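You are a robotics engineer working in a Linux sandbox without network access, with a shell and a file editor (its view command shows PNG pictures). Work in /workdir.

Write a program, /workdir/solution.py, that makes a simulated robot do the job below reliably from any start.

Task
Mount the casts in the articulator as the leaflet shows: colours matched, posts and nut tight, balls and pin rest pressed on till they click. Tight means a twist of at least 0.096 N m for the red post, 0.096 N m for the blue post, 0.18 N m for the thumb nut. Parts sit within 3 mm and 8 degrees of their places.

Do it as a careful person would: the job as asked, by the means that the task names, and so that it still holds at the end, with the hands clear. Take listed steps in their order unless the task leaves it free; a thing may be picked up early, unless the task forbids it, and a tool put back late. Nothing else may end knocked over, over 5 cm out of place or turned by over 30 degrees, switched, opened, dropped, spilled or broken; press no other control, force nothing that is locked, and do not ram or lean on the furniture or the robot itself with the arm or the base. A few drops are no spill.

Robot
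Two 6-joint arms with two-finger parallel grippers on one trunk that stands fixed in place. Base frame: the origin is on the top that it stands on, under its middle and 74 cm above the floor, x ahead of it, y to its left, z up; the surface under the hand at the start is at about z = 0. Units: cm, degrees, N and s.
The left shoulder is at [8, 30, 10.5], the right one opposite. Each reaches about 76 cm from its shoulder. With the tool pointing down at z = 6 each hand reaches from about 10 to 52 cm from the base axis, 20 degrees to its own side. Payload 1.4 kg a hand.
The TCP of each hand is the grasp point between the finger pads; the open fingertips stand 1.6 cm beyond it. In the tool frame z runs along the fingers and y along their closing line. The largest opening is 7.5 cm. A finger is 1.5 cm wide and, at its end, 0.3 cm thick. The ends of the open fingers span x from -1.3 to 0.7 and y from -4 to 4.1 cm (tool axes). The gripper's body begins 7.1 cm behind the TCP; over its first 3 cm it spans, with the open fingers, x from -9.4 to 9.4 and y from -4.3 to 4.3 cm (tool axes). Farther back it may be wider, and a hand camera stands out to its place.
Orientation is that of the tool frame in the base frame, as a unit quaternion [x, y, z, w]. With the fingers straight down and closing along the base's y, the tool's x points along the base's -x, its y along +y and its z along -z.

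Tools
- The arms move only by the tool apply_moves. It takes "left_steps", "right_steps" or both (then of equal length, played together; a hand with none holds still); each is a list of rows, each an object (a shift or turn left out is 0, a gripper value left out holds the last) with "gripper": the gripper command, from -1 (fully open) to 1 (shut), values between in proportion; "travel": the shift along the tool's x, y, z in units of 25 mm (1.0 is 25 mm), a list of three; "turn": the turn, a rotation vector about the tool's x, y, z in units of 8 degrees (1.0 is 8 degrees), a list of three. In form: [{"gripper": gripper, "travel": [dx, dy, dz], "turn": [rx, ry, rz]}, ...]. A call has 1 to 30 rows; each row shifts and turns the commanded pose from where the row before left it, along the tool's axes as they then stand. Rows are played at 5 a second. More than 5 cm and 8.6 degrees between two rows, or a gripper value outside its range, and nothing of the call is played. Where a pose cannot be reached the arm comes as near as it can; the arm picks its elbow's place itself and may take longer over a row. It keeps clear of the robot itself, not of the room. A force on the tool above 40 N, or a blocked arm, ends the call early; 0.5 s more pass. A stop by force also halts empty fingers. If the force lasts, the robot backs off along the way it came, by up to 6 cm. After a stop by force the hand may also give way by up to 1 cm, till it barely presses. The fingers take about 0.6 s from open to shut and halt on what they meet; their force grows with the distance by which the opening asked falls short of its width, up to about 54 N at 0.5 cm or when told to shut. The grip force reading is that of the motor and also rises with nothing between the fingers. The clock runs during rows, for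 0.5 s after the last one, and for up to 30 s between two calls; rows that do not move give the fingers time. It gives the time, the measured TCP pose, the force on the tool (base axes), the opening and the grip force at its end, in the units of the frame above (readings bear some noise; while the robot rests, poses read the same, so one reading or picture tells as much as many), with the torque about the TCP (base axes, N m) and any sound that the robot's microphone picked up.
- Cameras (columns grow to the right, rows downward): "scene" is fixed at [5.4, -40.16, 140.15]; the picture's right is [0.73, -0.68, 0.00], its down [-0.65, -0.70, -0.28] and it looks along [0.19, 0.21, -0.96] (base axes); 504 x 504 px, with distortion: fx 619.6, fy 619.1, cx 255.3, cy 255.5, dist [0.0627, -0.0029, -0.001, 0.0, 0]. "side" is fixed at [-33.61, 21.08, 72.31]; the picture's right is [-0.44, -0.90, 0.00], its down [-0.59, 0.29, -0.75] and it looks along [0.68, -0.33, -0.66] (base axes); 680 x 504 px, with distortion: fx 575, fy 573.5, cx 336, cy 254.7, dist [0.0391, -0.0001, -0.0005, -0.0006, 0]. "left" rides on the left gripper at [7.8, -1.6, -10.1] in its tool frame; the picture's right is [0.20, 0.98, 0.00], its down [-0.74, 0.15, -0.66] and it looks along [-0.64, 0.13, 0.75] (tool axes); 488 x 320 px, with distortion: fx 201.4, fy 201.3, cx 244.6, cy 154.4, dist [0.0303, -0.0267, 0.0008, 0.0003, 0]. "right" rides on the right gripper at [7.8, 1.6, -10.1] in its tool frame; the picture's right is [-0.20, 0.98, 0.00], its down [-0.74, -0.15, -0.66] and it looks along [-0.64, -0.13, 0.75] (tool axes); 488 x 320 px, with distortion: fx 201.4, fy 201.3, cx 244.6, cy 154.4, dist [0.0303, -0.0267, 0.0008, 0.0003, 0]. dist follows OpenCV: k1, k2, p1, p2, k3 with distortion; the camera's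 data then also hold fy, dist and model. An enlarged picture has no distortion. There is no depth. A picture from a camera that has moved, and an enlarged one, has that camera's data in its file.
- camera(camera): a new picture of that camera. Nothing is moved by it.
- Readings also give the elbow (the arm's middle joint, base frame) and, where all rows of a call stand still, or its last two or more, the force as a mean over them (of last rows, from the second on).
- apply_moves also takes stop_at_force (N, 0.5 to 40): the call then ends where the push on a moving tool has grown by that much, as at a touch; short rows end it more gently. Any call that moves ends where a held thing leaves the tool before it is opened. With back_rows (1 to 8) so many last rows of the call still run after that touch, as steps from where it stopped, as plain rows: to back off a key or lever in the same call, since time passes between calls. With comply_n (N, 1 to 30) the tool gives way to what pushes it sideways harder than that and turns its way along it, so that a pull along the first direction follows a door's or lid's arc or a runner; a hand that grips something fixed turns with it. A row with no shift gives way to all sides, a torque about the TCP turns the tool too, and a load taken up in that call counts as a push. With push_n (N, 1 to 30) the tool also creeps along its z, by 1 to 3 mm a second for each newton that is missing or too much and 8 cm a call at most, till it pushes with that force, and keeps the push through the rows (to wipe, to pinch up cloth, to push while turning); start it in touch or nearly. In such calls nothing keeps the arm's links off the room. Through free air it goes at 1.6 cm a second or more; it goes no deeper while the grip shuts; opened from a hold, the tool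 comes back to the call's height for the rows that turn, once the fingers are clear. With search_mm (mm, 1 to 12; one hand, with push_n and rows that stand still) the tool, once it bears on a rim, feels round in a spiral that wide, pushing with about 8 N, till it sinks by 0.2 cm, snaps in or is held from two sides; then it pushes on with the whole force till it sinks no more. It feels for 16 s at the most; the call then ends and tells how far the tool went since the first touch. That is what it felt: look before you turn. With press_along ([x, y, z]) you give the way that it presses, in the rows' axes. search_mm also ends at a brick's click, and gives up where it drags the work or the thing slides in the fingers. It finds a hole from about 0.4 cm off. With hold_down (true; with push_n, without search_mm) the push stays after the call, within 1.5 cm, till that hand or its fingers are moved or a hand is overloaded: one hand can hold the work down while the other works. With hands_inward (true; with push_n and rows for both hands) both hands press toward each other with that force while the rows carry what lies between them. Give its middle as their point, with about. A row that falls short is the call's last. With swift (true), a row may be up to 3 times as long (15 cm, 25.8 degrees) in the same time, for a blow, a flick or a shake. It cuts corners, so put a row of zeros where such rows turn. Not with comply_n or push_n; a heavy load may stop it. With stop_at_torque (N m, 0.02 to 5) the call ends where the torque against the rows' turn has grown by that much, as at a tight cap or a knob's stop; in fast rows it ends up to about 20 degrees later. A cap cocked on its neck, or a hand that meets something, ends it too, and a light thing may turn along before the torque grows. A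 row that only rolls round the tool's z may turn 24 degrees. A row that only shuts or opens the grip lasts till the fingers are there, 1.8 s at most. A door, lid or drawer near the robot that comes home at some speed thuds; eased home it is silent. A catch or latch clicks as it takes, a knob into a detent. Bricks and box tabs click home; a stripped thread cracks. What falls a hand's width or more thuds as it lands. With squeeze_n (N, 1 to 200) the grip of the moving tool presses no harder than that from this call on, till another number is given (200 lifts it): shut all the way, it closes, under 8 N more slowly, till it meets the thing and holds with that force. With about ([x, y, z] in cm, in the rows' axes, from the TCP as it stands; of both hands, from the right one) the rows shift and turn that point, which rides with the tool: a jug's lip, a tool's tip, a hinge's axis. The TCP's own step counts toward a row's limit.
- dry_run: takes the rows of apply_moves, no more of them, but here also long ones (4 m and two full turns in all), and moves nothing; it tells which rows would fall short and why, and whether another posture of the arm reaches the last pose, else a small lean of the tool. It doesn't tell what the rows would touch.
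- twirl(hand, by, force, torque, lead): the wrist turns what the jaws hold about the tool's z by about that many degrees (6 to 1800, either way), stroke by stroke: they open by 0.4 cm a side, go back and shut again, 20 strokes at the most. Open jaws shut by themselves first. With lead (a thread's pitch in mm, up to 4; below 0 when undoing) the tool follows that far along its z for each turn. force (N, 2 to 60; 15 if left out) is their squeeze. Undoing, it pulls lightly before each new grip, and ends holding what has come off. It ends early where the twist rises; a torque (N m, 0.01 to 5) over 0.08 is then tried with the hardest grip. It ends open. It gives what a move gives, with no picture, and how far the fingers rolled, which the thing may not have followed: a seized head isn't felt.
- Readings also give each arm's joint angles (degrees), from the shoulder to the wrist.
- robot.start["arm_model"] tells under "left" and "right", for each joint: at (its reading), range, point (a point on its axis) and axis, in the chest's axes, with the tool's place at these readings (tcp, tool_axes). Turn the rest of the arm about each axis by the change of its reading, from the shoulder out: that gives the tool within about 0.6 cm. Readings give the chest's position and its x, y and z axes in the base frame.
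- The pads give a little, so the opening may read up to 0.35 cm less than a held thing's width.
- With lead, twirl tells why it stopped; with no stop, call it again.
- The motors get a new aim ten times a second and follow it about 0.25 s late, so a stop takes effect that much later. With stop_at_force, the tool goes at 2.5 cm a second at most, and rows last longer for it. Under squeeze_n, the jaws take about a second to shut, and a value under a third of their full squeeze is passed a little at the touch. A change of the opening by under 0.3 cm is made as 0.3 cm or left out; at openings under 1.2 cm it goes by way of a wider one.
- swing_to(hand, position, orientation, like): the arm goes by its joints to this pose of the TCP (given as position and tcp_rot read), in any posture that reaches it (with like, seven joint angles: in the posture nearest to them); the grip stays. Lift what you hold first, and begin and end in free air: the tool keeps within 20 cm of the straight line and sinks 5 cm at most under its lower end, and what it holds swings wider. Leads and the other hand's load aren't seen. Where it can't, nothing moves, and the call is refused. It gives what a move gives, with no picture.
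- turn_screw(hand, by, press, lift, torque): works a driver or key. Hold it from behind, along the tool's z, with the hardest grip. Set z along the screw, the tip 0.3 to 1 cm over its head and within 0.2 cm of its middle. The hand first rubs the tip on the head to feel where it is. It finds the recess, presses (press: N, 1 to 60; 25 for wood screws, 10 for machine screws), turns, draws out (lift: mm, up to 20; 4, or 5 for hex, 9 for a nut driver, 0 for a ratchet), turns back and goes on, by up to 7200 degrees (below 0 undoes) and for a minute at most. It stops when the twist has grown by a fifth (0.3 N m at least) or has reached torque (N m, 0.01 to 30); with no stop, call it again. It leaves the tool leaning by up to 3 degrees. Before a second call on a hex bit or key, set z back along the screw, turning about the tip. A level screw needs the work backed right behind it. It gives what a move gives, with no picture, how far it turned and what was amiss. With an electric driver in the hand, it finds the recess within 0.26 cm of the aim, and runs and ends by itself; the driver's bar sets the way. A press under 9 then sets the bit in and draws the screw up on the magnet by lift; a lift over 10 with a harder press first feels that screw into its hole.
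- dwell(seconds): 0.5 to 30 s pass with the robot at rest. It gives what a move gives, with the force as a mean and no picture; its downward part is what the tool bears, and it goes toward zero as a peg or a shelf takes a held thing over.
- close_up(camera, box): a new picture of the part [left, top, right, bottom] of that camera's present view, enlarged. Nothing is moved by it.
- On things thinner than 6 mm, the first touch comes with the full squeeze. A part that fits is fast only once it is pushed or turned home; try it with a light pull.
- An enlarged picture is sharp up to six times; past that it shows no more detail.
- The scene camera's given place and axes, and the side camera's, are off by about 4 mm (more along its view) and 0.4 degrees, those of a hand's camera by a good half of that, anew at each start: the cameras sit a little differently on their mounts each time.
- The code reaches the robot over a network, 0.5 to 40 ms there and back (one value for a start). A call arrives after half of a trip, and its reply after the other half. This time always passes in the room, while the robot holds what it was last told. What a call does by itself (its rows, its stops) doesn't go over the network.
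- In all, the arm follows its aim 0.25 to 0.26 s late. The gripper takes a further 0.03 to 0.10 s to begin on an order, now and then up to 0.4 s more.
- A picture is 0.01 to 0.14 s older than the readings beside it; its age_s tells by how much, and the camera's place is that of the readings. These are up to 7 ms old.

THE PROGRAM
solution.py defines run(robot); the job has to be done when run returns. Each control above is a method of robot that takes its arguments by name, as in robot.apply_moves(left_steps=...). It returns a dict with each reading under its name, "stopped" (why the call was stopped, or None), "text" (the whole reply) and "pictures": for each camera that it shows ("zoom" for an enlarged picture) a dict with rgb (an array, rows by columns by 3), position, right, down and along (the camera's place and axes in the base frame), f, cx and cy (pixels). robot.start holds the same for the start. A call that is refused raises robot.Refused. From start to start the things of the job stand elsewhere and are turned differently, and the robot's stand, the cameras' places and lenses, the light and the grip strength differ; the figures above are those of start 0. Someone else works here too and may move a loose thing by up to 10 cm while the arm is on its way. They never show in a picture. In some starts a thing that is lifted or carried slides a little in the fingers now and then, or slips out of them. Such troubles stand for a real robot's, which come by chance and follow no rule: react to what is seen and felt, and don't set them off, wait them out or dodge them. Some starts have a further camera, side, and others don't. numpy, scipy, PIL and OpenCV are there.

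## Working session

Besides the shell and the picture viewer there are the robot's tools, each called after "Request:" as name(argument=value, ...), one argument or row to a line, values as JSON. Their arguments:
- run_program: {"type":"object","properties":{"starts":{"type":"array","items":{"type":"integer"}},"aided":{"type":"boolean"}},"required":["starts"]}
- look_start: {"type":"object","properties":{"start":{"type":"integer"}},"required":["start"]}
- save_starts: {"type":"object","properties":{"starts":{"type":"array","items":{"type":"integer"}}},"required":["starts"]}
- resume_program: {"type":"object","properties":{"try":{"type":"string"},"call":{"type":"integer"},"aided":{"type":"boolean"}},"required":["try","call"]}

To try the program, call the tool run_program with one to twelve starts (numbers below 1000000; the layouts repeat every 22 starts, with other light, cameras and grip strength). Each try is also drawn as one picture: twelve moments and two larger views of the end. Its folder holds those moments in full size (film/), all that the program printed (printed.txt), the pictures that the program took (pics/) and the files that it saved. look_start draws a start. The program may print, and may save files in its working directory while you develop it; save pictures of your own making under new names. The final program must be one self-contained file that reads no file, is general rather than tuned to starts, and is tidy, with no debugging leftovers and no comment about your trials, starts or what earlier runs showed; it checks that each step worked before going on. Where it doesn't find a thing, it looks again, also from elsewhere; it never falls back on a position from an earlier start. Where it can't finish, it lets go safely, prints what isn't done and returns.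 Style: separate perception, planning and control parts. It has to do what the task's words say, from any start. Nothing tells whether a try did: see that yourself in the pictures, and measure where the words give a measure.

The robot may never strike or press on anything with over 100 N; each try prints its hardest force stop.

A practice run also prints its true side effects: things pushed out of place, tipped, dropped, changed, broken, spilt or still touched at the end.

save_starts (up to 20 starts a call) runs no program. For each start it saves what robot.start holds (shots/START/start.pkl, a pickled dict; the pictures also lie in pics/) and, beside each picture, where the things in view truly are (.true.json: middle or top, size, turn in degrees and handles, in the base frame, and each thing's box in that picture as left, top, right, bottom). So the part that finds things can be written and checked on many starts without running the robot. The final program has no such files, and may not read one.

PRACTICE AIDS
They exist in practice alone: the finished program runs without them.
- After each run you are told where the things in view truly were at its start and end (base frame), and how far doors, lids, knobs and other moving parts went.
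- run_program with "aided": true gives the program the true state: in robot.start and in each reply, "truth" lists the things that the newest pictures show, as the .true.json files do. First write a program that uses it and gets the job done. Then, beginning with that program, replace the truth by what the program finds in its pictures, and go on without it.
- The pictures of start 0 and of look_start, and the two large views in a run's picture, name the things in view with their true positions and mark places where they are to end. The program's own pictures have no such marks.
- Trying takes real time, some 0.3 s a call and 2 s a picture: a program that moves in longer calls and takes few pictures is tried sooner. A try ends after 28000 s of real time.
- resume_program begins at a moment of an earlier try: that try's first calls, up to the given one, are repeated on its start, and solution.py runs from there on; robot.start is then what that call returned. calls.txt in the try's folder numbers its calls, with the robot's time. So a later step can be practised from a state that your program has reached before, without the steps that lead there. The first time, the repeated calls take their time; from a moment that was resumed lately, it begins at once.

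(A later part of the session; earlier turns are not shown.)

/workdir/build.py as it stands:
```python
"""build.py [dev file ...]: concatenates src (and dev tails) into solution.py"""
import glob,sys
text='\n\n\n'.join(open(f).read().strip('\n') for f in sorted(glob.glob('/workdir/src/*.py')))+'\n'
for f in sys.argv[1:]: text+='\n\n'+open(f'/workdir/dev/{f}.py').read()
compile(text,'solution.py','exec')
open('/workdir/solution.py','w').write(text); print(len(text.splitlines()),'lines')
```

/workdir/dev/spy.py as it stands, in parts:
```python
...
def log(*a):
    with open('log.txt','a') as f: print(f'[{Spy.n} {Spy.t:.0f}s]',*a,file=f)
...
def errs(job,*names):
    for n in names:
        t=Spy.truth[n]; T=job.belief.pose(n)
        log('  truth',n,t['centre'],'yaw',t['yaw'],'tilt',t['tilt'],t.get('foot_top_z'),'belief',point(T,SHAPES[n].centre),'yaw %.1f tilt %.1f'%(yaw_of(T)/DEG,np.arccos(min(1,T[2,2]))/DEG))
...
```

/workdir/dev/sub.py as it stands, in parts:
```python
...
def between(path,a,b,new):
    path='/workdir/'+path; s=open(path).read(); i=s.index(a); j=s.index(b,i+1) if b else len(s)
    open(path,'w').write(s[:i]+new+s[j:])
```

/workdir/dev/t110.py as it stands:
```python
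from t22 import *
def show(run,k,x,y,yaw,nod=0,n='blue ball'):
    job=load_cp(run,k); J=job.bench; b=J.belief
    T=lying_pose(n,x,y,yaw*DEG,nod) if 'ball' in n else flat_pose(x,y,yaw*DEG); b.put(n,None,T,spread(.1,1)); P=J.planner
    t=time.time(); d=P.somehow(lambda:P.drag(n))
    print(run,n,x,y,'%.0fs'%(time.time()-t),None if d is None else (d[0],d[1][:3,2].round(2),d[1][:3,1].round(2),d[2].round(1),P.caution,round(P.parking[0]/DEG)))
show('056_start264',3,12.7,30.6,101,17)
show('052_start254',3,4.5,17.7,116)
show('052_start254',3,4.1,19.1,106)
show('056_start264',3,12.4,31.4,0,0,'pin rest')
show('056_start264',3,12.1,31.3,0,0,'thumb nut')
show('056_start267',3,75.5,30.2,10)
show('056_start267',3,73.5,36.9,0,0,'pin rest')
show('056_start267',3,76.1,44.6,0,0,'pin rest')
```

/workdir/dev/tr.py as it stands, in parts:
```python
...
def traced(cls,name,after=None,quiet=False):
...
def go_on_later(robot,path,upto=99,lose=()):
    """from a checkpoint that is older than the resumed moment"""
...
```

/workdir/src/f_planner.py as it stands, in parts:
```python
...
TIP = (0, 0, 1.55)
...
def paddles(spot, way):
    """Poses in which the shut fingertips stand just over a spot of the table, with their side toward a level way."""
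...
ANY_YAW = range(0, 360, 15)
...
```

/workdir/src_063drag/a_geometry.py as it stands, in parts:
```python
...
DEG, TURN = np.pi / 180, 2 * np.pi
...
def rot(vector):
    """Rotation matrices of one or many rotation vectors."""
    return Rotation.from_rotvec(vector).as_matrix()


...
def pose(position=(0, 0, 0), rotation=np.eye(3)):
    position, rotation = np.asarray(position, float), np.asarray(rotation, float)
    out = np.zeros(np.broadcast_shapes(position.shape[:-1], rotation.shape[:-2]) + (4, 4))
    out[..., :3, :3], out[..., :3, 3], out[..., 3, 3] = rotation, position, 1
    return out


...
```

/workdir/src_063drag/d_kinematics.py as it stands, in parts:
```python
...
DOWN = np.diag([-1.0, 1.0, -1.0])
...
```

```bash
cd /workdir && sed -i 's/P.drag(n)/P.shove(n)/' dev/t110.py && cd dev && timeout 570 python3 t110.py; cd .. ; sed -n 215,505p src/c_xfinder.py
```

```text
056_start264 blue ball 12.7 30.6 2s ('left', array([-0.5 , -0.22, -0.84]), array([-0.87,  0.13,  0.48]), array([ 1.5, -4.8,  0. ]), 0.6, -15)
052_start254 blue ball 4.5 17.7 2s ('right', array([-0.57,  0.75, -0.35]), array([-0.46, -0.64, -0.61]), array([-4. , -2.9,  0. ]), 0.6, -15)
052_start254 blue ball 4.1 19.1 1s ('right', array([-0.25,  0.87, -0.43]), array([0.43, 0.5 , 0.75]), array([-5.,  0.,  0.]), 0.6, -15)
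056_start264 pin rest 12.4 31.4 13s ('left', array([-0.5 ,  0.  , -0.87]), array([-0.87,  0.  ,  0.5 ]), array([ 1.5, -4.8,  0. ]), -0.4, -15)
056_start264 thumb nut 12.1 31.3 17s None
056_start267 blue ball 75.5 30.2 26s None
056_start267 pin rest 73.5 36.9 2s ('left', array([ 0.93, -0.13, -0.35]), array([-0.13,  0.78, -0.61]), array([-2.9, -4. ,  0. ]), 0.6, -15)
056_start267 pin rest 76.1 44.6 16s None
        return -(points[..., :2] @ self.sides[:, :2].T + self.sides[:, 2]).max(-1)


def bare_table(view):
    """The spots at which a view shows wide stretches of table."""
    spots = level(grid_of([(-90, -90), (90, 90)], 1.0), 0).reshape(180, 180, 3)
    bare = cv2.erode((view.fitness(spots, 0) > 0.7).astype(np.uint8), np.ones((3, 3)))
    patches = cv2.connectedComponents(bare, connectivity=4)[1]
    return spots[(np.bincount(patches.ravel())[patches] > 150) & (bare > 0)]


def grid_of(bounds, step):
    return np.stack(np.meshgrid(*(np.arange(low, high, step) for low, high in np.transpose(bounds))), -1).reshape(-1, 2)


def distinct(rows, count, apart, turned_by=np.inf):
    """The first few rows (score, x, y, yaw) that differ by a distance or a turn."""
    out = []
    while len(rows) and len(out) < count:
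        out.append(rows[0])
        rows = rows[(norm(rows[:, 1:3] - rows[0, 1:3]) > apart) | (np.abs(wrap(rows[:, 3] - rows[0, 3])) > turned_by)]
    return out


class Finder:
    """Searches whole pictures for things by their colours, and makes sure of each by its edges in a closer view."""
    SPOTS = level(grid_of(WORKSPACE, 2.0), 0)

    def __init__(self, belief, eyes):
        self.belief, self.eyes = belief, eyes
        self.promise, self.explained = np.ones(len(self.SPOTS)), np.zeros(len(self.SPOTS), bool)
        self.last_seen, self.shunned, self.lenient = {}, [], False
        self.haunts = {(name, "board"): (T, spread((0.1, 0.1, 0.05), (0.7, 0.7, 0))) for name, T in IN_BOARD.items()}
        self.table = Area(np.array([np.zeros(3)] + [hand.chain.foot for hand in belief.hands.values()]))
        for name in SHAPES:
            belief.lose(name)
        for name in IN_BOARD:
            self.put_on(name, "board")

    def put_on(self, name, parent):
        """Believe a part to be in one of its haunts, the places on other things in which it may be."""
        self.belief.put(name, parent, *self.haunts[name, parent])

    def family(self, name):
        """A thing and what rides on it."""
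        return [name] + [n for n in SHAPES if self.belief.frames[n].parent == name]

    def probes(self, name, stance, blur):
        return make_probes([(SHAPES[n], stance @ self.belief.relative(n, name)[0]) for n in self.family(name)], blur)

    def loose(self):
        """The things that ride on nothing, the largest first."""
        return sorted((n for n in SHAPES if self.belief.frames[n].parent is None), key=lambda n: -SHAPES[n].radius)

    def smaller(self, name):
        return self.loose()[self.loose().index(name) + 1:]

    def view(self, picture, camera, shown, table=None):
        """A view in which all things but those shown are hidden; a whole picture needs no shade of the table."""
        view = View(picture, self.belief.pose(f"{camera} camera"), self.eyes.arms_in(camera), table, self.lenient)
        if camera == "scene" and table is None:
            self.table = Area(np.vstack([self.table.corners, bare_table(view)]))
        for name in self.belief.known(SHAPES):
            if not any(name in self.family(one) for one in shown):
                view.hide(name, self.belief.pose(name))
        return view

    def around(self, spots, width):
        """Weights for all spots that fall off with the distance from each of these."""
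        return np.exp(-(norm((self.SPOTS - spots[..., None, :])[..., :2]) / width) ** 2)

    def lose(self, name):
        """Give up a thing's place; the search for it will begin around there."""
        if self.belief.known([name]):
            self.last_seen[name] = point(self.belief.pose(name), SHAPES[name].centre)
            self.promise = self.promise.clip(1) + 50 * self.around(self.last_seen[name], 10)
        self.belief.lose(name)

    def shun(self, name):
        """Search for a thing elsewhere from now on, as what is in its place may only look like it."""
        self.shunned.append((name, point(self.belief.pose(name), SHAPES[name].centre)))

    def relent(self):
        """Search anew in shunned places too, or else take the colours less strictly; False if that is so already."""
        changes = bool(self.shunned) or not self.lenient
        self.lenient, self.shunned, self.promise = self.lenient or not self.shunned, [], self.promise.clip(1)
        return changes

    def unexplained(self, spots):
        """How much of the table around each spot has never been seen bare, or under a known thing."""
        return self.around(spots, 10) @ (~self.explained & (self.table.depth(self.SPOTS) > 2))

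    def next_spot(self):
        """The spot on the table around which a look promises the most."""
        spots = self.SPOTS[self.table.depth(self.SPOTS) > -4]
        spots = spots[(spots[:, :2] % 4 == 0).all(1)] if len(spots) > 100 else spots
        spot = spots[(self.around(spots, 7) @ (self.promise * (self.table.depth(self.SPOTS) > -8))).argmax()]
        self.promise *= 1 - 0.9 * self.around(spot, 9)
        return spot

    def search(self, camera, names, bounds=WORKSPACE):
        """Look for things in all that a camera sees of the ground within bounds; returns those that stay lost.

        A piece of a thing can pass for a smaller one, so the larger ones have the first claim.
        """
        names = set(names)
        overview = self.view(self.eyes.whole_picture(camera), camera, self.loose())
        near = norm(self.SPOTS - inverse(overview.back)[:3, 3]) < (np.inf if camera == "scene" else 45)
        self.promise[overview.shows(self.SPOTS) & near] *= 0.6
        for name in self.loose():
            if name in names and self.seek(overview, camera, name, bounds):
                overview.back = inverse(self.belief.pose(f"{camera} camera"))
                names.update(n for n in self.belief.known(self.smaller(name))
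                             if (self.heights_under(n, [name]) > 0.1).mean() > 0.4)
            for n in self.belief.known(self.family(name)):
                overview.hide(n, self.belief.pose(n))
        self.explained |= near & (overview.fitness(self.SPOTS, 0) > 0.6)
        return [name for name in self.loose() if name in names and not self.belief.known([name])]

    def seek(self, overview, camera, name, bounds):
        """Whether a thing is at one of the spots that look the most like it in a view."""
        if self.stands_on(camera, name, "board") or self.lenient and self.stands_on(camera, name, "base"):
            return True
        suspects, shunned = [], np.reshape([spot[:2] for one, spot in self.shunned if one == name], (-1, 1, 2))
        for stance in stances(name):
            probes = self.probes(name, stance, 0.3)
            spots = grid_of(bounds, 0.35 + 0.06 * probes.size)
            spots = spots[(self.table.depth(spots) > -12) & (norm(spots - shunned) > probes.size + 3).all(0)]
            rows = overview.suspects(probes, spots, yaws_for(probes.size, 1.0))
            if name == "leaflet":
                return self.seek_leaflet(overview, camera, stance, rows[rows[:, 0] > 0.55])
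            suspects += [(row, stance) for row in distinct(rows, 3, probes.size) if row[0] > 0.6]
        last = self.last_seen.get(name, np.full(3, np.inf))
        suspects.sort(key=lambda one: 0.1 * dips(one[1]) - one[0][0] - 0.15 * (norm(one[0][1:3] - last[:2]) < 12))
        if any(self.confirm(camera, name, stance, row, overview.table) for row, stance in suspects[:7]):
            return True
        self.belief.lose(name)
        for row, _ in suspects[:1 * (camera == "scene" and name not in SCENERY)]:
            self.promise += 50 * (row[0] - 0.6) * self.around(level(row[None, 1:3], 0)[0], 3)
        return False

    def stands_on(self, camera, name, parent):
        """Whether a part shows in its haunt on another thing."""
        if (name, parent) not in self.haunts or not self.belief.known([parent]):
            return False
        self.put_on(name, parent)
        if shows(self.eyes.lenses[camera], SHAPES[name], self.belief.relative(name, f"{camera} camera")[0]):
            fit = self.eyes.look(camera, [name])[name]
            if fit.match > SURE_MATCH - 0.15 * self.lenient and fit.length > 5:
                return True
        self.belief.lose(name)
        return False

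    def seek_leaflet(self, view, camera, stance, rows):
        """The leaflet stands on the table and faces the robot. Its print has edges too, so all its rim counts."""
        def places(rows):
            return pose(level(rows[:, 1:3], 0), rot(rows[:, 3:] * Z)) @ stance

        def ranked(rows, width):
            outlines = (level(inset(SHEET, by), 0) for by in (width, -width))
            rims = (np.linspace(corners, np.roll(corners, 1, 0), 13)[1:-1].reshape(-1, 3) for corners in outlines)
            return rows[np.argsort(-rows[:, 0] - view.contrast(*(carry(places(rows), rim) for rim in rims)))]

        feet, fronts, fits = places(rows)[:, :3, 3], places(rows)[:, :3, 2], []
        rows = rows[(self.table.depth(feet) > 5) & ((unit(feet) * fronts).sum(1) < -0.25)]
        for row in distinct(ranked(rows, 1.1), 6, 3, 6 * DEG):
            near = row + self.eyes.random.normal(0, (0, 1.2, 1.2, 3 * DEG), (2000, 4))
            self.suppose(camera, "leaflet", stance, ranked(near, 0.6)[0])
            fits.append(self.eyes.fit(view.picture, camera, ["leaflet"])["leaflet"])
        self.belief.lose("leaflet")
        fits = [fit for fit in fits if fit.length > 60 and fit.match > 0.66]
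        best = max(fits, key=lambda fit: fit.match, default=None)
        if best:
            self.belief.put("leaflet", None, self.belief.pose(f"{camera} camera") @ best.pose, spread(0.5, 1))
        return bool(best)

    def heights_under(self, name, others):
        """How high other things, with what rides on them, stand under the inner part of a thing."""
        shape = SHAPES[name]
        inner = np.vstack([0.8 * shape.corners + 0.2 * shape.centre, shape.centre])
        ends = carry(self.belief.pose(name), inner) * (1, 1, 0)
        eye, shares = ends[-1] + 100 * Z, np.ones(len(ends))
        for other in self.belief.known(n for one in others if one not in SCENERY for n in self.family(one)):
            back = inverse(self.belief.pose(other))
            if norm(point(back, ends[-1])) < 25:
                shares = np.minimum(shares, SHAPES[other].colours_seen(point(back, eye), carry(back, ends))[0])
        return 100 * (1 - shares)

    def suppose(self, camera, name, stance, row):
        """Believe a thing to rest where a row (score, x, y, yaw) from a camera's picture says, maybe on another."""
        size, frame, T = SHAPES[name].radius, f"{camera} camera", flat_pose(*row[1:]) @ stance
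        self.belief.put(name, None, T, spread(0.5, 2) if name in SCENERY else spread(0.01, 0.1))
        heights = self.heights_under(name, set(self.loose()) - {name, *self.smaller(name)})
        if name in SEATS and 0.5 < heights.max() < 2.5:
            eye = self.belief.pose(frame)[:3, 3]
            lift = (eye - T[:3, 3]) / eye[2] * heights[heights > 0.1].mean() * min(2 * (heights > 0.1).mean(), 1)
            self.belief.put(name, None, shifted(T, lift), spread(0.4, 6))
        self.belief.stir(name, 10, np.clip(16 / size, 5, 12) * (name not in ROUND_PARTS or lies(stance)))
        T = self.belief.relative(name, frame)[0]
        sight = unit(inverse(T)[:3, 3])
        across = (np.eye(3) - np.outer(sight, sight)) / (0.15 + 0.05 * size) ** 2
        self.belief.absorb([(name, frame, T, block_diag(across, np.zeros((3, 3))), np.zeros(6))])

    def confirm(self, camera, name, stance, row, table):
        """Take a closer look at a suspect; where it is the thing, the belief learns its place."""
        family, probes = self.family(name), self.probes(name, stance, 0.06)
        self.suppose(camera, name, stance, row)
        corners = np.vstack([carry(self.belief.pose(n), SHAPES[n].corners) for n in family])
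        picture = self.eyes.picture(camera, corners, 3.0)
        view, reach = self.view(picture, camera, [name, *self.smaller(name)], table), 1 + 0.1 * probes.size
        spots = grid_of([row[1:3] - reach, row[1:3] + reach], reach / 10)
        rows, tried = view.suspects(probes, spots, yaws_for(probes.size, 0.2)), []
        for row in distinct(rows, 1 if name in ROUND_PARTS and not lies(stance) else 5, np.inf, 25 * DEG):
            each, own = view.by_colour(probes, row)
            if row[0] > max(rows[0, 0] - 0.1, 0.66) and own > 0.62 and ("plate" not in name or each.min() > 0.45):
                self.suppose(camera, name, stance, row)
                fits = self.eyes.fit(picture, camera, family)
                lengths = np.array([fits[n].length + 1e-6 for n in family])
                match = np.average([fits[n].match for n in family], weights=lengths)
                shown = fits[name].good and match > 0.45 and lengths.sum() > 1.5 * SHAPES[name].radius
                if shown and (match + row[0] > 1.35 or lengths.sum() > 90) or "ball" in name and row[0] > 0.78:
                    tried.append((match + row[0], row, fits))
                if match > 0.7:
                    break
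        if tried:
            _, row, fits = max(tried, key=lambda t: t[0])
            self.suppose(camera, name, stance, row)
            self.eyes.absorb(camera, fits, name)
            self.check_arrow(camera, name)
        return bool(tried)

    def check_arrow(self, camera, name):
        """A plate is round but for its arrow: turn the belief where that plainly shows elsewhere; False if so."""
        if "plate" not in name:
            return True
        picture = self.eyes.picture(camera, carry(self.belief.pose(name), SHAPES[name].corners), 0.5)
        T, turns = self.belief.relative(name, f"{camera} camera")[0], np.arange(-180, 180, 3) * DEG
        ring, paleness = carry(T, rot(np.outer(turns, Z)) @ ARROW), np.zeros(len(turns))
        shown = in_sight(picture, ring, self.eyes.arms_in(camera) + [(STUD_GLARE, T)])
        if len(shown) > len(ring) / 2:
            hues = shades(sample(picture.rgb, picture.project(ring[None, shown]))[0])[:, :2]
            paleness[shown] = norm(hues - np.median(hues, 0))
        paleness = (np.roll(paleness, -1) + paleness + np.roll(paleness, 1)) / 3
        if paleness[np.abs(turns) < 16 * DEG].max() > 0.75 * paleness.max() or paleness.max() < 0.35:
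            return True
        frame = self.belief.frames[name]
        self.belief.put(name, frame.parent, frame.pose @ flat_pose(0, 0, turns[paleness.argmax()]), spread(0.01, 0.1))
        self.belief.stir(name, 0.4, 3)
        self.eyes.look(camera, [name])
        return False

    def check_dip(self, camera, name):
        """A ball on its side mostly lies level, but may have dipped onto its head: believe what matches better."""
        T = self.belief.pose(name)
        picture = self.eyes.picture(camera, carry(T, SHAPES[name].corners), 1.2)

        def suppose(dipped):
            middle, yaw = point(T, SHAPES[name].centre), np.arctan2(T[1, 2], T[0, 2])
            lying = lying_pose(name, *middle[:2], yaw, BALL_DIP * dipped)
            self.belief.put(name, None, lying @ flat_pose(0, 0, yaw_of(inverse(lying) @ T)), spread(0.01, 0.1))
            self.belief.stir(name, 0.25, 4)

        tried = []
        for dipped in (False, True):
            suppose(dipped)
            fits = self.eyes.fit(picture, camera, [name])
            tried.append((fits[name].match - 0.05 * dipped, fits))
        fits = max(tried, key=lambda t: t[0])[1]
        suppose(dips(self.belief.pose(f"{camera} camera") @ fits[name].pose))
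        self.eyes.absorb(camera, fits, name)

    def gone(self, camera, names):
        """Those of the things that a camera should see in their places, but doesn't."""
        view = self.view(self.eyes.whole_picture(camera), camera, names)
        missing = []
        for name in names:
            T = self.belief.pose(name)
            middle = point(T, SHAPES[name].centre) * (1, 1, 0)
            probes = self.probes(name, shifted(T, -middle), 0.3)
            spots = middle[:2] + grid_of([(-0.6, -0.6), (0.7, 0.7)], 0.3)
            each, _ = view.by_colour(probes, np.r_[0, spots[view.score(probes, spots, 0).argmax()], 0])
            bare = view.fitness(middle + probes.points[probes.colours > 0], 0).mean()
            if view.shows(middle + probes.points).mean() > 0.8 and each.max() < 0.55 and bare > 0.3:
                if not self.eyes.look(camera, [name])[name].good:
                    missing.append(name)
        return missing


def yaws_for(size, step):
    """Yaws between which the far end of a thing of this size moves by about a step."""
    return np.linspace(0, 2 * np.pi, int(np.clip(2 * np.pi * size / step, 16, 90)), endpoint=False)
```

```bash
cd /workdir && sed -n 1,214p src/c_xfinder.py
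```

```text
# ======================================================================================
# Perception: finding things on the table
# ======================================================================================

# Logarithms of red over green, of blue over green and of brightness, each against the table's: means, deviations.
COLOURS = {
    "table": ((0, 0.01, -0.1), (0.045, 0.055, 0.45)),
    "white": ((-0.135, 0.14, 0.68), (0.05, 0.055, 0.42)),
    "grey": ((-0.13, 0.145, 0.35), (0.06, 0.06, 0.48)),
    "black": ((-0.11, 0.14, -0.52), (0.07, 0.08, 0.42)),
    "slate": ((-0.3, 0.28, 0.1), (0.08, 0.08, 0.4)),
    "red": ((0.7, 0.12, -0.15), (0.3, 0.11, 0.5)),
    "orange": ((0.38, -0.43, 0.07), (0.1, 0.16, 0.35)),
    "yellow": ((-0.04, -0.22, 0.3), (0.045, 0.08, 0.35)),
    "green": ((-0.75, -0.26, -0.08), (0.22, 0.1, 0.35)),
    "blue": ((-0.5, 0.58, -0.06), (0.22, 0.18, 0.4)),
}
DRAB = np.isin(list(COLOURS), ("white", "grey", "black", "slate"))
WORKSPACE = np.array([(-12.0, -66.0), (92.0, 70.0)])
TABLE_MIDDLE = np.array([(8.0, -22.0), (44.0, 32.0)])
ARROW, STUD_GLARE = (0, -2.0, 1.0), Shape([prism(circle(0.55), 1.0, 3.2, "grey")])
GLANCES = np.vstack([Z, unit(level(circle(0.55)[::5], 1))])


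def shades(rgb):
    logs = np.log(rgb + 6)
    return np.stack([logs[..., 0] - logs[..., 1], logs[..., 2] - logs[..., 1], logs.mean(-1)], -1)


def colour_maps(shade, leniency=1.0):
    """How well each colour fits each pixel's shade, against the colour that fits it best."""
    means, deviations = np.float32(list(COLOURS.values())).transpose(1, 0, 2)
    deviations[1:] *= leniency
    likely = np.array([(1 + (((shade - m) / d) ** 2).sum(-1) / 6) ** -4.5 for m, d in zip(means, deviations)])
    return likely / (0.8 * likely.max(0) + 0.2 * likely + 0.004)


def commonest_shade(samples, start):
    """The middle of the crowd of shades whose hue is near that of start."""
    for width in (0.1, 0.06):
        start = np.average(samples, 0, np.exp(-(norm((samples - start)[:, :2]) / width) ** 2) + 1e-9)
    return start


@dataclass
class Probes:
    """Points in and around a thing that show the same colour from most directions above it."""
    points: np.ndarray
    colours: np.ndarray
    weights: np.ndarray
    size: float

    def core(self):
        """The indices of the innermost probes of each of the thing's own colours."""
        order = np.argsort(norm(self.points[:, :2]))
        return np.concatenate([order[self.colours[order] == k][:2] for k in np.unique(self.colours) if k])


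def make_probes(parts, blur):
    """Probes for shapes at poses (shape, pose) that stand together on the table, for a picture with this blur (cm)."""
    corners = np.vstack([carry(T, shape.corners) for shape, T in parts])
    size = norm(corners[:, :2]).max()
    random, border = np.random.default_rng(0), 0.9 + 0.1 * size
    inner = np.vstack([carry(T, random.dirichlet(np.full(len(s.corners), 2 / len(s.corners)), 150) @ s.corners)
                       for shape, T in parts for s in shape.solids]
                      + [carry(T, level(random.dirichlet(np.ones(len(m.outline)), 20) @ m.outline, m.z))
                         for shape, T in parts for m in shape.marks])
    edges = np.vstack([carry(T, shape.points) for shape, T in parts])
    edges = random.choice(edges[edges[:, 2] < 12], 400)
    outward = level(circle(border), 0)[random.integers(ROUND, size=len(edges))]
    around = edges + outward * random.uniform(0.5, 1, (len(edges), 1))
    points, seen = np.vstack([inner, around]), []
    for glance, aside in zip(np.vstack([GLANCES] * 2), level(circle(blur + 0.02 * size), 0)[::2]):
        eye = 150 * glance
        ends = points + aside
        ends = eye + (ends - eye) * eye[2] / (eye[2] - ends[:, 2:])
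        shares, colours = zip(*(shape.colours_seen(point(inverse(T), eye), carry(inverse(T), ends))
                                for shape, T in parts))
        nearest = np.array(colours)[np.argmin(shares, 0), np.arange(len(ends))]
        seen.append(np.where(np.isfinite(shares).any(0), nearest, "table"))
    chosen, colours, weights = [], [], []
    for k, colour in enumerate(COLOURS):
        steady = (np.array(seen) == colour).mean(0)
        fine = np.flatnonzero(steady > 0.8)
        picks = spread_evenly(points[fine], size + (26 if colour == "table" else 14), 2 * blur + 0.04 * size)
        chosen += fine[picks].tolist()
        colours += [k] * len(picks)
        weights += [max(len(picks), 1) ** -0.6] * len(picks)
    return Probes(points[chosen], np.array(colours), np.array(weights) / sum(weights), size)


def spread_evenly(points, count, apart):
    """The indices of up to so many points that lie as far apart as can be."""
    picks, away = [], np.full(len(points), np.inf)
    while len(picks) < count and away.max(initial=0) > apart:
        picks.append(int(away.argmax()))
        away = np.minimum(away, norm(points - points[picks[-1]]))
    return picks


class View:
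    """A picture as maps of how well each colour fits, with the robot's arms left blank."""
    BLANK = 0.4

    def __init__(self, picture, where, arms, table=None, lenient=False):
        self.picture, self.back = picture, inverse(where)
        self.covered, core = (np.any([self._silhouette(*arm, size) for arm in arms], 0) for size in (1.2, 0.6))
        shade = shades(cv2.GaussianBlur(picture.rgb, (0, 0), 0.6))
        if table is None:
            spots = level(grid_of(TABLE_MIDDLE, 1.0), 0)
            spots = spots[self.shows(spots)]
            samples = shade[self._pixels(spots)[:2]] if len(spots) > 100 else shade[::3, ::3].reshape(-1, 3)
            self.table = commonest_shade(samples, np.median(samples, 0))
        else:
            self.table = commonest_shade(shade[::3, ::3].reshape(-1, 3), table)
        shade = (shade - self.table).astype(np.float32)
        self.maps = colour_maps(shade)
        self.drab = self.maps[~DRAB].max(0) < 0.5
        if lenient:
            self.maps[1:] = np.maximum(self.maps, colour_maps(shade, 1.8))[1:]
        patches = cv2.connectedComponents((self.covered & self.drab).astype(np.uint8), connectivity=4)[1]
        self.maps[:, np.isin(patches, np.unique(patches[core & self.drab]))] = self.BLANK

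    def _patch(self, corners, margin=0.0):
        """The pixels that a convex body with these corners in the camera's frame covers, with a margin in cm."""
        mask = np.zeros(self.picture.rgb.shape[:2], np.uint8)
        if corners[:, 2].min() > 1:
            pixels = self.picture.project(corners[:, None] + level(circle(margin)[::3], 0)).reshape(-1, 2)
            cv2.fillConvexPoly(mask, cv2.convexHull(pixels.round().astype(np.int32)), 1)
        return mask > 0

    def _silhouette(self, shape, T, size):
        """The pixels that a part of the robot covers, with its balls at this share of their size."""
        if not isinstance(shape, Blob):
            return np.any([self._patch(carry(T, solid.corners)) for solid in shape.solids], 0)
        mask, centres = np.zeros(self.picture.rgb.shape[:2], np.uint8), carry(T, shape.balls[:, :3])
        for pixel, depth, radius in zip(self.picture.project(centres), centres[:, 2], size * shape.balls[:, 3]):
            if depth > 2 * radius:
                cv2.circle(mask, pixel.astype(int).tolist(), int(self.picture.focal * radius / depth), 1, -1)
        return mask > 0

    def hide(self, name, T):
        """Make background of a thing that is at the pose T in the room; what lies on it in another colour stays."""
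        shape, T = SHAPES[name], self.back @ T
        pieces = [(solid.corners, solid.colour) for solid in shape.solids]
        pieces += [(level(mark.outline, mark.z), mark.colour) for mark in shape.marks]
        for corners, colour in pieces:
            self.covered |= self._patch(carry(T, corners))
            patch = self._patch(carry(T, corners), 0.3)
            if name in SCENERY:
                patch |= self._patch(carry(T, corners), 1.5) & self.drab
            else:
                patch &= (self.maps[list(COLOURS).index(colour)] > 0.2) | self.drab
            self.maps[:, patch] = self.BLANK
            self.maps[0, patch] = 0.8

    def _pixels(self, points):
        seen = carry(self.back.astype(np.float32), points.astype(np.float32))
        pixels = self.picture.project(seen)
        columns, rows = np.moveaxis(np.round(pixels).clip(0, self.picture.size - 1).astype(int), -1, 0)
        return rows, columns, self.picture.inside(pixels, 0) & (seen[..., 2] > 2)

    def fitness(self, points, colours):
        """How well these colours fit at points of the room."""
        rows, columns, inside = self._pixels(points)
        return np.where(inside, self.maps[colours, rows, columns], self.BLANK)

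    def score(self, probes, spots, yaw):
        """How well a thing fits at each spot (x, y) with this yaw."""
        return self.fitness(level(spots, 0)[:, None] + probes.points @ rot(yaw * Z).T, probes.colours) @ probes.weights

    def by_colour(self, probes, row):
        """How well each of a thing's own colours fits where a row (score, x, y, yaw) puts it, and all of them."""
        fitness, own = self.fitness(carry(flat_pose(*row[1:]), probes.points), probes.colours), probes.colours > 0
        each = [fitness[probes.colours == k].mean() for k in np.unique(probes.colours[own])]
        return np.array(each), np.average(fitness[own], weights=probes.weights[own])

    def shows(self, points):
        """Whether points of the room are sure to be in plain view."""
        rows, columns, inside = self._pixels(points)
        return inside & ~self.covered[rows, columns]

    def contrast(self, inner, outer):
        """How much the colours differ, on the whole, between the points of each pair of sets in the room."""
        logs = np.log(cv2.GaussianBlur(self.picture.rgb, (0, 0), 1.5) + 6)
        change = norm(logs[self._pixels(inner)[:2]] - logs[self._pixels(outer)[:2]])
        return np.where(self.shows(inner) & self.shows(outer), (change / 0.4).clip(0, 1), self.BLANK).mean(-1)

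    def suspects(self, probes, spots, yaws):
        """How well a thing fits at the likelier of these spots: rows of score, x, y and yaw, the best first."""
        places, core = level(spots, 0)[:, None], probes.core()
        places = places[self.fitness(places + probes.points[core] * Z, probes.colours[core]).max(1) > self.BLANK - 0.02]
        if len(places) > 1500:
            places = places[(self.fitness(places + level(circle(probes.size + 2)[::4], 0), 0) > 0.6).sum(1) > 1]
        rows, own = [], probes.weights * (probes.colours > 0)
        for yaw in yaws:
            fitness = self.fitness(places + probes.points @ rot(yaw * Z).T, probes.colours)
            seen = fitness @ own > 0.52 * own.sum()
            rows.append(np.c_[fitness[seen] @ probes.weights, places[seen, 0, :2], np.full(seen.sum(), yaw)])
        rows = np.vstack(rows)
        return rows[np.argsort(-rows[:, 0])[:20000]]


class Area:
    """A convex part of the ground plan."""

    def __init__(self, points):
        hull = ConvexHull(points[:, :2])
        self.corners, self.sides = level(hull.points[hull.vertices], 0), hull.equations

    def depth(self, points):
        """How far points lie inside."""
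```

```bash
cd /workdir && cat > dev/x9.py <<'E'
traced(Planner,'shove',lambda s,r,name:log('   shove plan',None if r is None else (r[0],r[1][:3,3],r[1][:3,2],r[1][:3,1],r[2])),True)
traced(Bench,'shove',lambda J,r,name:errs(J,name))
def run(robot):
    go_on_later(robot,'/workdir/runs/052_start254/cp_3.pkl',4,['blue ball'])
E
python3 build.py spy tr trf x9
```

```text
3639 lines
```

Request:
resume_program(
  try="052_start254",
  call=302,
  aided=true,
)

```text
start 254: the program ran to its end; ended at 903 s after 307 calls; force stops 0; side effects: none; picture: runs/064_start254/film.png
truly, at the start (base frame, cm): articulator base middle [30.5, 7.8, 1.4], turned -96.0 degrees; cross beam middle [34.9, 27.8, 0.5], turned -86.0 degrees; green mounting plate middle [24.7, -8.4, 0.8], turned 9.0 degrees; lower cast middle [40.5, -35.8, 1.9], turned -60.0 degrees; wax bite middle [37.6, -16.2, 0.5], turned -155.0 degrees; upper cast middle [43.7, -6.2, 2.2], turned 97.0 degrees; orange mounting plate middle [10.9, -4.0, 1.5], turned -86.0 degrees; upper arm middle [46.4, 30.5, 0.8], turned 179.0 degrees; incisal pin middle [22.3, 27.2, 7.0], turned -95.0 degrees; red post middle [23.2, 37.4, 5.2], turned -95.0 degrees; red hinge ball middle [35.3, -7.3, 0.9], turned -155.0 degrees; blue post middle [22.8, 32.2, 5.2], turned -95.0 degrees; blue hinge ball middle [9.0, 10.9, 0.9], turned 26.0 degrees; pin rest middle [41.1, 47.6, 0.6], turned 31.0 degrees; thumb nut middle [29.1, -21.2, 0.8], turned -109.0 degrees; parts board middle [22.8, 32.2, 2.1], turned -95.0 degrees
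truly, at the end (base frame, cm): articulator base middle [30.5, 7.8, 1.4], turned -96.0 degrees; cross beam middle [36.9, 7.0, 8.8], turned -96.0 degrees; green mounting plate middle [24.7, -8.4, 0.8], turned 9.0 degrees; lower cast middle [40.5, -35.8, 1.9], turned -60.0 degrees; wax bite middle [37.6, -16.2, 0.5], turned -155.0 degrees; upper cast middle [43.7, -6.2, 2.2], turned 97.0 degrees; orange mounting plate middle [10.9, -4.0, 1.5], turned -86.0 degrees; upper arm middle [46.4, 30.5, 0.8], turned 179.0 degrees; incisal pin middle [22.3, 27.2, 7.0], turned -95.0 degrees; red post middle [37.5, 12.5, 5.9], turned 119.0 degrees; red hinge ball middle [35.3, -7.3, 0.9], turned -155.0 degrees; blue post middle [36.3, 1.6, 5.9], turned 100.0 degrees; blue hinge ball middle [4.5, 17.7, 0.9], turned -64.0 degrees; pin rest middle [41.1, 47.6, 0.6], turned 31.0 degrees; thumb nut middle [29.1, -21.2, 0.8], turned -109.0 degrees; parts board middle [22.8, 32.2, 2.1], turned -95.0 degrees
```

```bash
cd /workdir && cat runs/064_start254/printed.txt; grep -v "at truth" runs/064_start254/log.txt | cut -c1-190 | head -120
```

```text
[293 462s] do blue ball
[294 462s] ||find [blue ball]
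[302 462s]    search scene 1 lost ['blue ball']
[304 462s]    search left 1 lost []
[304 462s]    astray 36.53 -8.40 90.0
[304 462s]    plan None -14.999999999999998
[304 462s] ||inspect blue ball
[305 472s]    swing left [-0.1 -0.  -0.  -0.  -0.1 -0.1]
[307 479s]    swing right [ 0.  -0.   0.   0.  -0.  -0.1]
[308 482s]    look down on [ 4.24 17.63  0.89] right
[309 482s]      surprise blue ball as right sees it 26
[309 482s]      surprise blue ball as right sees it 25
[309 482s]      surprise blue ball as right sees it 22
[309 482s]     look r blue ball m0.74 l14 d1.90
[309 482s] ||shove blue ball
[309 482s]    shove plan ('right', array([ 7.89, 17.51,  5.91]), array([-0.57,  0.75, -0.35]), array([-0.46, -0.64, -0.61]), array([-4.76, -1.55,  0.  ]))
[310 486s]    fingers 0.0 40.2 {}
[314 490s]     look r blue ball m0.69 l13 d0.72
[317 492s]     look r blue ball m0.70 l12 d0.29
[320 499s] |||TROUBLE in shove : the blue ball is not where it was @ ['shove']
[320 499s] |recover blue ball the blue ball is not where it was
[321 500s]    astray 40.03 -8.35 90.2
[322 501s]    fingers 2.29 0.0 {}
[323 502s] ||find [blue ball]
[331 502s]    search scene 1 lost ['blue ball']
[332 502s]    search right 1 lost ['blue ball']
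[334 514s]    swing right [ 0.1  0.2  0.  -0.1  0.3  0.2]
[336 514s]    search scene 1 lost []
[337 514s]    astray 36.40 -8.40 90.0
[337 514s]    plan None -14.999999999999998
[337 514s] ||inspect blue ball
[338 526s]    look down on [ 4.29 17.68  0.89] right
[339 526s]     look r blue ball m0.73 l14 d1.29
[339 526s] ||shove blue ball
[339 526s]    shove plan ('right', array([ 7.64, 17.4 ,  5.91]), array([-0.57,  0.75, -0.35]), array([-0.46, -0.64, -0.61]), array([-4.76, -1.55,  0.  ]))
[340 530s]    fingers 0.0 40.8 {}
[344 533s]     look r blue ball m0.69 l13 d0.40
[348 537s]     look r blue ball m0.65 l12 d0.29
[353 545s] |||TROUBLE in shove : the blue ball is not where it was @ ['shove']
[353 545s] |recover blue ball the blue ball is not where it was
[354 546s]    astray 40.17 -8.41 90.0
[355 547s]    fingers 2.29 0.1 {}
[356 548s] ||find [blue ball]
[364 548s]    search scene 1 lost ['blue ball']
[365 548s]    search right 1 lost ['blue ball']
[368 560s]    search scene 1 lost []
[369 560s]    astray 36.41 -8.41 90.0
[369 560s]    plan None -14.999999999999998
[369 560s] ||inspect blue ball
[370 572s]    look down on [ 4.29 17.72  0.89] right
[371 572s]     look r blue ball m0.75 l14 d0.75
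[371 572s] ||shove blue ball
[371 572s]    shove plan ('right', array([ 7.65, 17.37,  5.91]), array([-0.57,  0.75, -0.35]), array([-0.46, -0.64, -0.61]), array([-4.76, -1.55,  0.  ]))
[372 576s]    fingers 0.0 41.1 {}
[376 579s]     look r blue ball m0.66 l12 d0.26
[378 581s]     look r blue ball m0.65 l12 d0.18
[381 588s] |||TROUBLE in shove : the blue ball is not where it was @ ['shove']
[381 588s] |recover blue ball the blue ball is not where it was
[382 589s]    astray 40.13 -8.41 90.0
[383 590s]    fingers 2.29 0.1 {}
[384 591s] ||find [blue ball]
[392 591s]    search scene 1 lost ['blue ball']
[393 591s]    search right 1 lost ['blue ball']
[395 603s]    swing right [-0.   0.1  0.1 -0.2 -0.3 -0.3]
[397 603s]    search scene 1 lost []
[398 603s]    astray 36.48 -8.41 90.0
[398 603s]    plan None -14.999999999999998
[398 603s] ||inspect blue ball
[399 614s]    look down on [ 4.2  17.76  0.89] right
[400 614s]     look r blue ball m0.73 l14 d0.53
[400 614s] ||shove blue ball
[400 614s]    shove plan ('right', array([ 7.56, 17.4 ,  5.91]), array([-0.57,  0.75, -0.35]), array([-0.46, -0.64, -0.61]), array([-4.76, -1.55,  0.  ]))
[401 618s]    fingers 0.0 40.6 {}
[403 622s]    swing right [ 0.1 -0.  -0.2  0.8  0.1 -0.2]
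[406 622s]     look r blue ball m0.72 l13 d0.13
[409 625s]     look r blue ball m0.62 l12 d0.13
[412 632s] |||TROUBLE in shove : the blue ball is not where it was @ ['shove']
[412 632s] |recover blue ball the blue ball is not where it was
[413 633s]    astray 40.25 -8.41 90.0
[414 634s]    fingers 2.29 0.2 {}
[415 635s] ||find [blue ball]
[423 635s]    search scene 1 lost ['blue ball']
[424 635s]    search right 1 lost ['blue ball']
[427 646s]    search scene 1 lost []
[428 646s]    astray 36.46 -8.41 90.0
[428 646s]    plan None -14.999999999999998
[428 646s] ||inspect blue ball
[429 657s]    look down on [ 4.26 17.72  0.89] right
[430 657s]     look r blue ball m0.73 l14 d0.57
[430 657s] ||shove blue ball
[430 657s]    shove plan ('right', array([ 7.6 , 17.37,  5.91]), array([-0.57,  0.75, -0.35]), array([-0.46, -0.64, -0.61]), array([-4.76, -1.55,  0.  ]))
[431 661s]    fingers 0.0 44.0 {}
[435 665s]     look r blue ball m0.71 l13 d0.11
[439 668s]     look r blue ball m0.65 l12 d0.18
[442 675s] |||TROUBLE in shove : the blue ball is not where it was @ ['shove']
[442 675s] |recover blue ball the blue ball is not where it was
[443 676s]    astray 40.23 -8.41 90.0
[444 677s]    fingers 2.29 0.1 {}
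[445 678s] ||find [blue ball]
[453 678s]    search scene 1 lost ['blue ball']
[454 678s]    search right 1 lost ['blue ball']
[455 684s]    swing right [ 0.1  0.  -0.  -0.   0.1  0. ]
[458 689s]    search scene 1 lost []
[459 689s]    astray 36.46 -8.42 90.0
[459 689s]    plan None -14.999999999999998
[459 689s] ||inspect blue ball
[460 701s]    look down on [ 4.28 17.7   0.89] right
[461 701s]     look r blue ball m0.71 l14 d0.55
[461 701s] ||shove blue ball
[461 701s]    shove plan ('right', array([ 7.61, 17.35,  5.91]), array([-0.57,  0.75, -0.35]), array([-0.46, -0.64, -0.61]), array([-4.76, -1.55,  0.  ]))
[462 705s]    fingers 0.0 40.3 {}
[466 709s]     look r blue ball m0.71 l13 d0.06
[468 711s]     look r blue ball m0.65 l12 d0.21
[471 718s] |||TROUBLE in shove : the blue ball is not where it was @ ['shove']
[471 718s] |recover blue ball the blue ball is not where it was
[472 719s]    astray 40.23 -8.42 90.0
[473 720s]    fingers 2.29 0.0 {}
[474 721s] ||find [blue ball]
[482 721s]    search scene 1 lost ['blue ball']
[483 721s]    search right 1 lost ['blue ball']
```

```bash
cd /workdir && python3 - <<'E'
import sys; sys.path.insert(0,'dev')
from sub import *
between('src/f_planner.py','def paddles','def both_ways','''def paddles(spot, way):
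    """Poses in which the shut fingertips stand just over a spot of the table, with their side toward a level way."""
    angles = np.array(list(itertools.product(ANY_YAW, range(-45, 46, 15), range(-60, 61, 15)))) * DEG
    turns = rot(angles[:, :1] * Z) @ DOWN @ rot(angles[:, 1:2] * Y) @ rot(angles[:, 2:] * X)
    turns = turns[np.abs(turns[:, :, 2] @ way) < 0.45]
    return pose((*spot[:2], 0.3) - turns @ TIP + np.outer(0.6 * np.abs(turns[:, 2, 0]), Z), turns)


''')
E
cd dev && timeout 570 python3 t110.py
```

```text
056_start264 blue ball 12.7 30.6 2s ('left', array([-0.5 , -0.22, -0.84]), array([-0.87,  0.13,  0.48]), array([ 1.5, -4.8,  0. ]), 0.6, -15)
052_start254 blue ball 4.5 17.7 2s ('left', array([-0.18,  0.71, -0.68]), array([0.18, 0.71, 0.68]), array([-5.,  0.,  0.]), 0.6, -15)
052_start254 blue ball 4.1 19.1 14s None
056_start264 pin rest 12.4 31.4 15s ('left', array([-0.5 ,  0.  , -0.87]), array([-0.87,  0.  ,  0.5 ]), array([ 1.5, -4.8,  0. ]), -0.4, -15)
056_start264 thumb nut 12.1 31.3 21s None
056_start267 blue ball 75.5 30.2 28s None
056_start267 pin rest 73.5 36.9 2s ('left', array([ 0.77,  0.16, -0.61]), array([-0.59,  0.52, -0.61]), array([-1.5, -4.8,  0. ]), 0.6, -15)
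056_start267 pin rest 76.1 44.6 17s None
```

```bash
cd /workdir && python3 build.py spy tr trf x9
```

```text
3638 lines
```

Request:
resume_program(
  try="052_start254",
  call=302,
  aided=true,
)

```text
start 254: the program ran to its end; ended at 858 s after 104 calls; force stops 0; side effects: none; picture: runs/065_start254/film.png
truly, at the start (base frame, cm): articulator base middle [30.5, 7.8, 1.4], turned -96.0 degrees; cross beam middle [34.9, 27.8, 0.5], turned -86.0 degrees; green mounting plate middle [24.7, -8.4, 0.8], turned 9.0 degrees; lower cast middle [40.5, -35.8, 1.9], turned -60.0 degrees; wax bite middle [37.6, -16.2, 0.5], turned -155.0 degrees; upper cast middle [43.7, -6.2, 2.2], turned 97.0 degrees; orange mounting plate middle [10.9, -4.0, 1.5], turned -86.0 degrees; upper arm middle [46.4, 30.5, 0.8], turned 179.0 degrees; incisal pin middle [22.3, 27.2, 7.0], turned -95.0 degrees; red post middle [23.2, 37.4, 5.2], turned -95.0 degrees; red hinge ball middle [35.3, -7.3, 0.9], turned -155.0 degrees; blue post middle [22.8, 32.2, 5.2], turned -95.0 degrees; blue hinge ball middle [9.0, 10.9, 0.9], turned 26.0 degrees; pin rest middle [41.1, 47.6, 0.6], turned 31.0 degrees; thumb nut middle [29.1, -21.2, 0.8], turned -109.0 degrees; parts board middle [22.8, 32.2, 2.1], turned -95.0 degrees
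truly, at the end (base frame, cm): articulator base middle [30.5, 7.8, 1.4], turned -96.0 degrees; cross beam middle [36.9, 7.0, 8.8], turned -96.0 degrees; green mounting plate middle [24.7, -8.4, 0.8], turned 9.0 degrees; lower cast middle [40.5, -35.8, 1.9], turned -60.0 degrees; wax bite middle [37.6, -16.2, 0.5], turned -155.0 degrees; upper cast middle [43.7, -6.2, 2.2], turned 97.0 degrees; orange mounting plate middle [10.9, -4.0, 1.5], turned -86.0 degrees; upper arm middle [46.4, 30.5, 0.8], turned 179.0 degrees; incisal pin middle [22.3, 27.2, 7.0], turned -95.0 degrees; red post middle [37.5, 12.5, 5.9], turned 119.0 degrees; red hinge ball middle [35.3, -7.3, 0.9], turned -155.0 degrees; blue post middle [36.3, 1.6, 5.9], turned 100.0 degrees; blue hinge ball middle [3.3, 19.0, 0.9], turned -90.0 degrees; pin rest middle [41.1, 47.6, 0.6], turned 31.0 degrees; thumb nut middle [29.1, -21.2, 0.8], turned -109.0 degrees; parts board middle [22.8, 32.2, 2.1], turned -95.0 degrees
```

```bash
cd /workdir && cat runs/065_start254/printed.txt; grep -v "at truth" runs/065_start254/log.txt | cut -c1-190 | head -90
```

```text
[293 462s] do blue ball
[294 462s] ||find [blue ball]
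[302 462s]    search scene 1 lost ['blue ball']
[304 462s]    search left 1 lost []
[304 462s]    astray 36.53 -8.40 90.0
[304 462s]    plan None -14.999999999999998
[304 462s] ||inspect blue ball
[305 473s]    swing left [-0.  -0.  -0.  -0.1 -0.   0. ]
[307 479s]    swing right [ 0.  -0.   0.   0.  -0.  -0.1]
[308 483s]    look down on [ 4.24 17.63  0.89] right
[309 483s]      surprise blue ball as right sees it 26
[309 483s]      surprise blue ball as right sees it 25
[309 483s]      surprise blue ball as right sees it 22
[309 483s]     look r blue ball m0.70 l14 d1.92
[309 483s] ||shove blue ball
[309 483s]    shove plan ('left', array([ 7.38, 16.77,  1.51]), array([-0.18,  0.71, -0.68]), array([0.18, 0.71, 0.68]), array([-5.,  0.,  0.]))
[311 490s]    fingers 0.0 43.8 {}
[315 493s]     look l blue ball m0.76 l14 d0.45
[317 495s]     look l blue ball m0.84 l14 d0.14
[320 502s] |||TROUBLE in shove : the blue ball is not where it was @ ['shove']
[320 502s] |recover blue ball the blue ball is not where it was
[321 503s]    astray 40.83 -8.36 90.2
[322 504s]    fingers 2.29 0.0 {}
[323 505s] ||find [blue ball]
[331 505s]    search scene 1 lost ['blue ball']
[333 505s]    search left 1 lost []
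[334 505s]    astray 38.49 -8.40 90.0
[334 505s]    plan None -14.999999999999998
[334 505s] ||inspect blue ball
[335 517s]    swing left [-0.   0.1 -0.1  0.   0.1  0. ]
[337 521s]    swing left [-0.  -0.1 -0.1  0.   0.   0.2]
[338 525s]    look down on [ 3.09 19.13  0.89] right
[339 525s]     look r blue ball m0.66 l9 d0.55
[339 525s] ||shove blue ball
[339 525s]    shove plan None
[339 525s]    shove plan None
[339 525s]    shove plan None
[339 525s]    shove plan None
[339 525s]    shove plan None
[339 525s]    shove plan None
[339 525s]    shove plan None
[339 525s]    shove plan None
[339 525s]    shove plan None
[339 525s]    shove plan None
[339 525s]    shove plan None
[339 525s]    shove plan None
[339 525s]   truth blue ball [3.3, 19.0, 0.9] yaw -90.0 tilt 90 [-0.2, 2.0] belief [ 3.1  19.2   0.89] yaw -0.2 tilt 90.0
[339 525s] ||TROUBLE in attempt : no hand can bring the blue ball to its place @ ['attempt', 'mount', 'fetch']
[339 525s] |recover blue ball no hand can bring the blue ball to its place
[340 555s]    astray 38.50 -8.40 90.0
[341 555s]    fingers 7.49 0.1 {}
[343 557s]    astray 38.50 -8.40 90.0
[343 557s]    plan None -14.999999999999998
[343 557s] ||inspect blue ball
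[344 562s]    look down on [ 3.1  19.2   0.89] right
[345 562s]     look r blue ball m0.67 l9 d0.33
[345 562s] ||shove blue ball
[345 562s]    shove plan None
[345 562s]    shove plan None
[345 562s]    shove plan None
[345 562s]    shove plan None
[345 562s]    shove plan None
[345 562s]    shove plan None
[345 562s]    shove plan None
[345 562s]    shove plan None
[345 562s]    shove plan None
[345 562s]    shove plan None
[345 562s]    shove plan None
[345 562s]    shove plan None
[345 562s]   truth blue ball [3.3, 19.0, 0.9] yaw -90.0 tilt 90 [-0.2, 2.0] belief [ 3.11 19.21  0.89] yaw -0.5 tilt 90.0
[345 562s] ||TROUBLE in attempt : no hand can bring the blue ball to its place @ ['attempt', 'mount', 'fetch']
[345 562s] |recover blue ball no hand can bring the blue ball to its place
[346 592s]    astray 38.50 -8.40 90.0
[347 593s]    fingers 7.49 0.0 {}
[349 594s]    astray 38.50 -8.40 90.0
[349 594s]    plan None -14.999999999999998
[349 594s] ||inspect blue ball
[350 599s]    look down on [ 3.11 19.21  0.89] right
[351 599s]     look r blue ball m0.69 l9 d0.23
[351 599s] ||shove blue ball
[351 599s]    shove plan None
[351 599s]    shove plan None
[351 599s]    shove plan None
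[351 599s]    shove plan None
[351 599s]    shove plan None
[351 599s]    shove plan None
[351 599s]    shove plan None
[351 599s]    shove plan None
[351 599s]    shove plan None
[351 599s]    shove plan None
```

```bash
cd /workdir && cat dev/t102.py; ls dev/*.txt dev/*.log 2>/dev/null | tail
```

```text
from feas import *
rng=np.random.default_rng(int(sys.argv[1])); bad=[]; N=0
for n in map(int,sys.argv[2:]):
    J=J0(n); b=J.belief; P=J.planner; l=P.room_for_posts()
    if l: b.put('base',None,l.goal,spread(.1,1))
    B=b.pose('base')
    for s in STEPS:
        G=B@pose(s.seat); T0=b.pose(s.name); c=point(T0,SHAPES[s.name].centre)
        if s.name not in IN_BOARD:
            k=0
            for _ in range(40):
                a=rng.uniform(0,TURN); d=rng.uniform(5,10); T=shifted(turned(T0,rot(rng.uniform(-90,90)*DEG*Z),c),d*np.array([np.cos(a),np.sin(a),0]))
                boxes=[(b.pose(m)@pose(ce),h,r) for m in b.known(SHAPES) if m!=s.name for ce,h,r in BOXES[m]]+MAST_BOXES+[(pose(h.chain.foot),(3.7,10.1,6.7),.1) for h in b.hands.values()]
                if Room(boxes).clearance(placed_balls(T,BALLS[s.name])[None],np.inf)[0]<1 or J.finder.table.depth(T[:3,3])<SHAPES[s.name].radius+1: continue
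                b.put(s.name,None,T,spread(.1,1)); t=time.time(); l=P.next_leg(s,G); N+=1; k+=1
                if l is None or P.caution<0: print(n,s.name,point(T,SHAPES[s.name].centre)[:2].round(1),'NONE' if l is None else 'tight %.1f'%P.caution,'%.0fs'%(time.time()-t),flush=True); bad.append((n,s.name,T,l is None))
                if k==3: break
        b.put(s.name,'base',pose(s.seat),spread(.1,1))
    print('layout',n,'done',N,flush=True); pickle.dump(bad,open(f'/tmp/bad{sys.argv[1]}.pkl','wb'))
dev/log.txt
```

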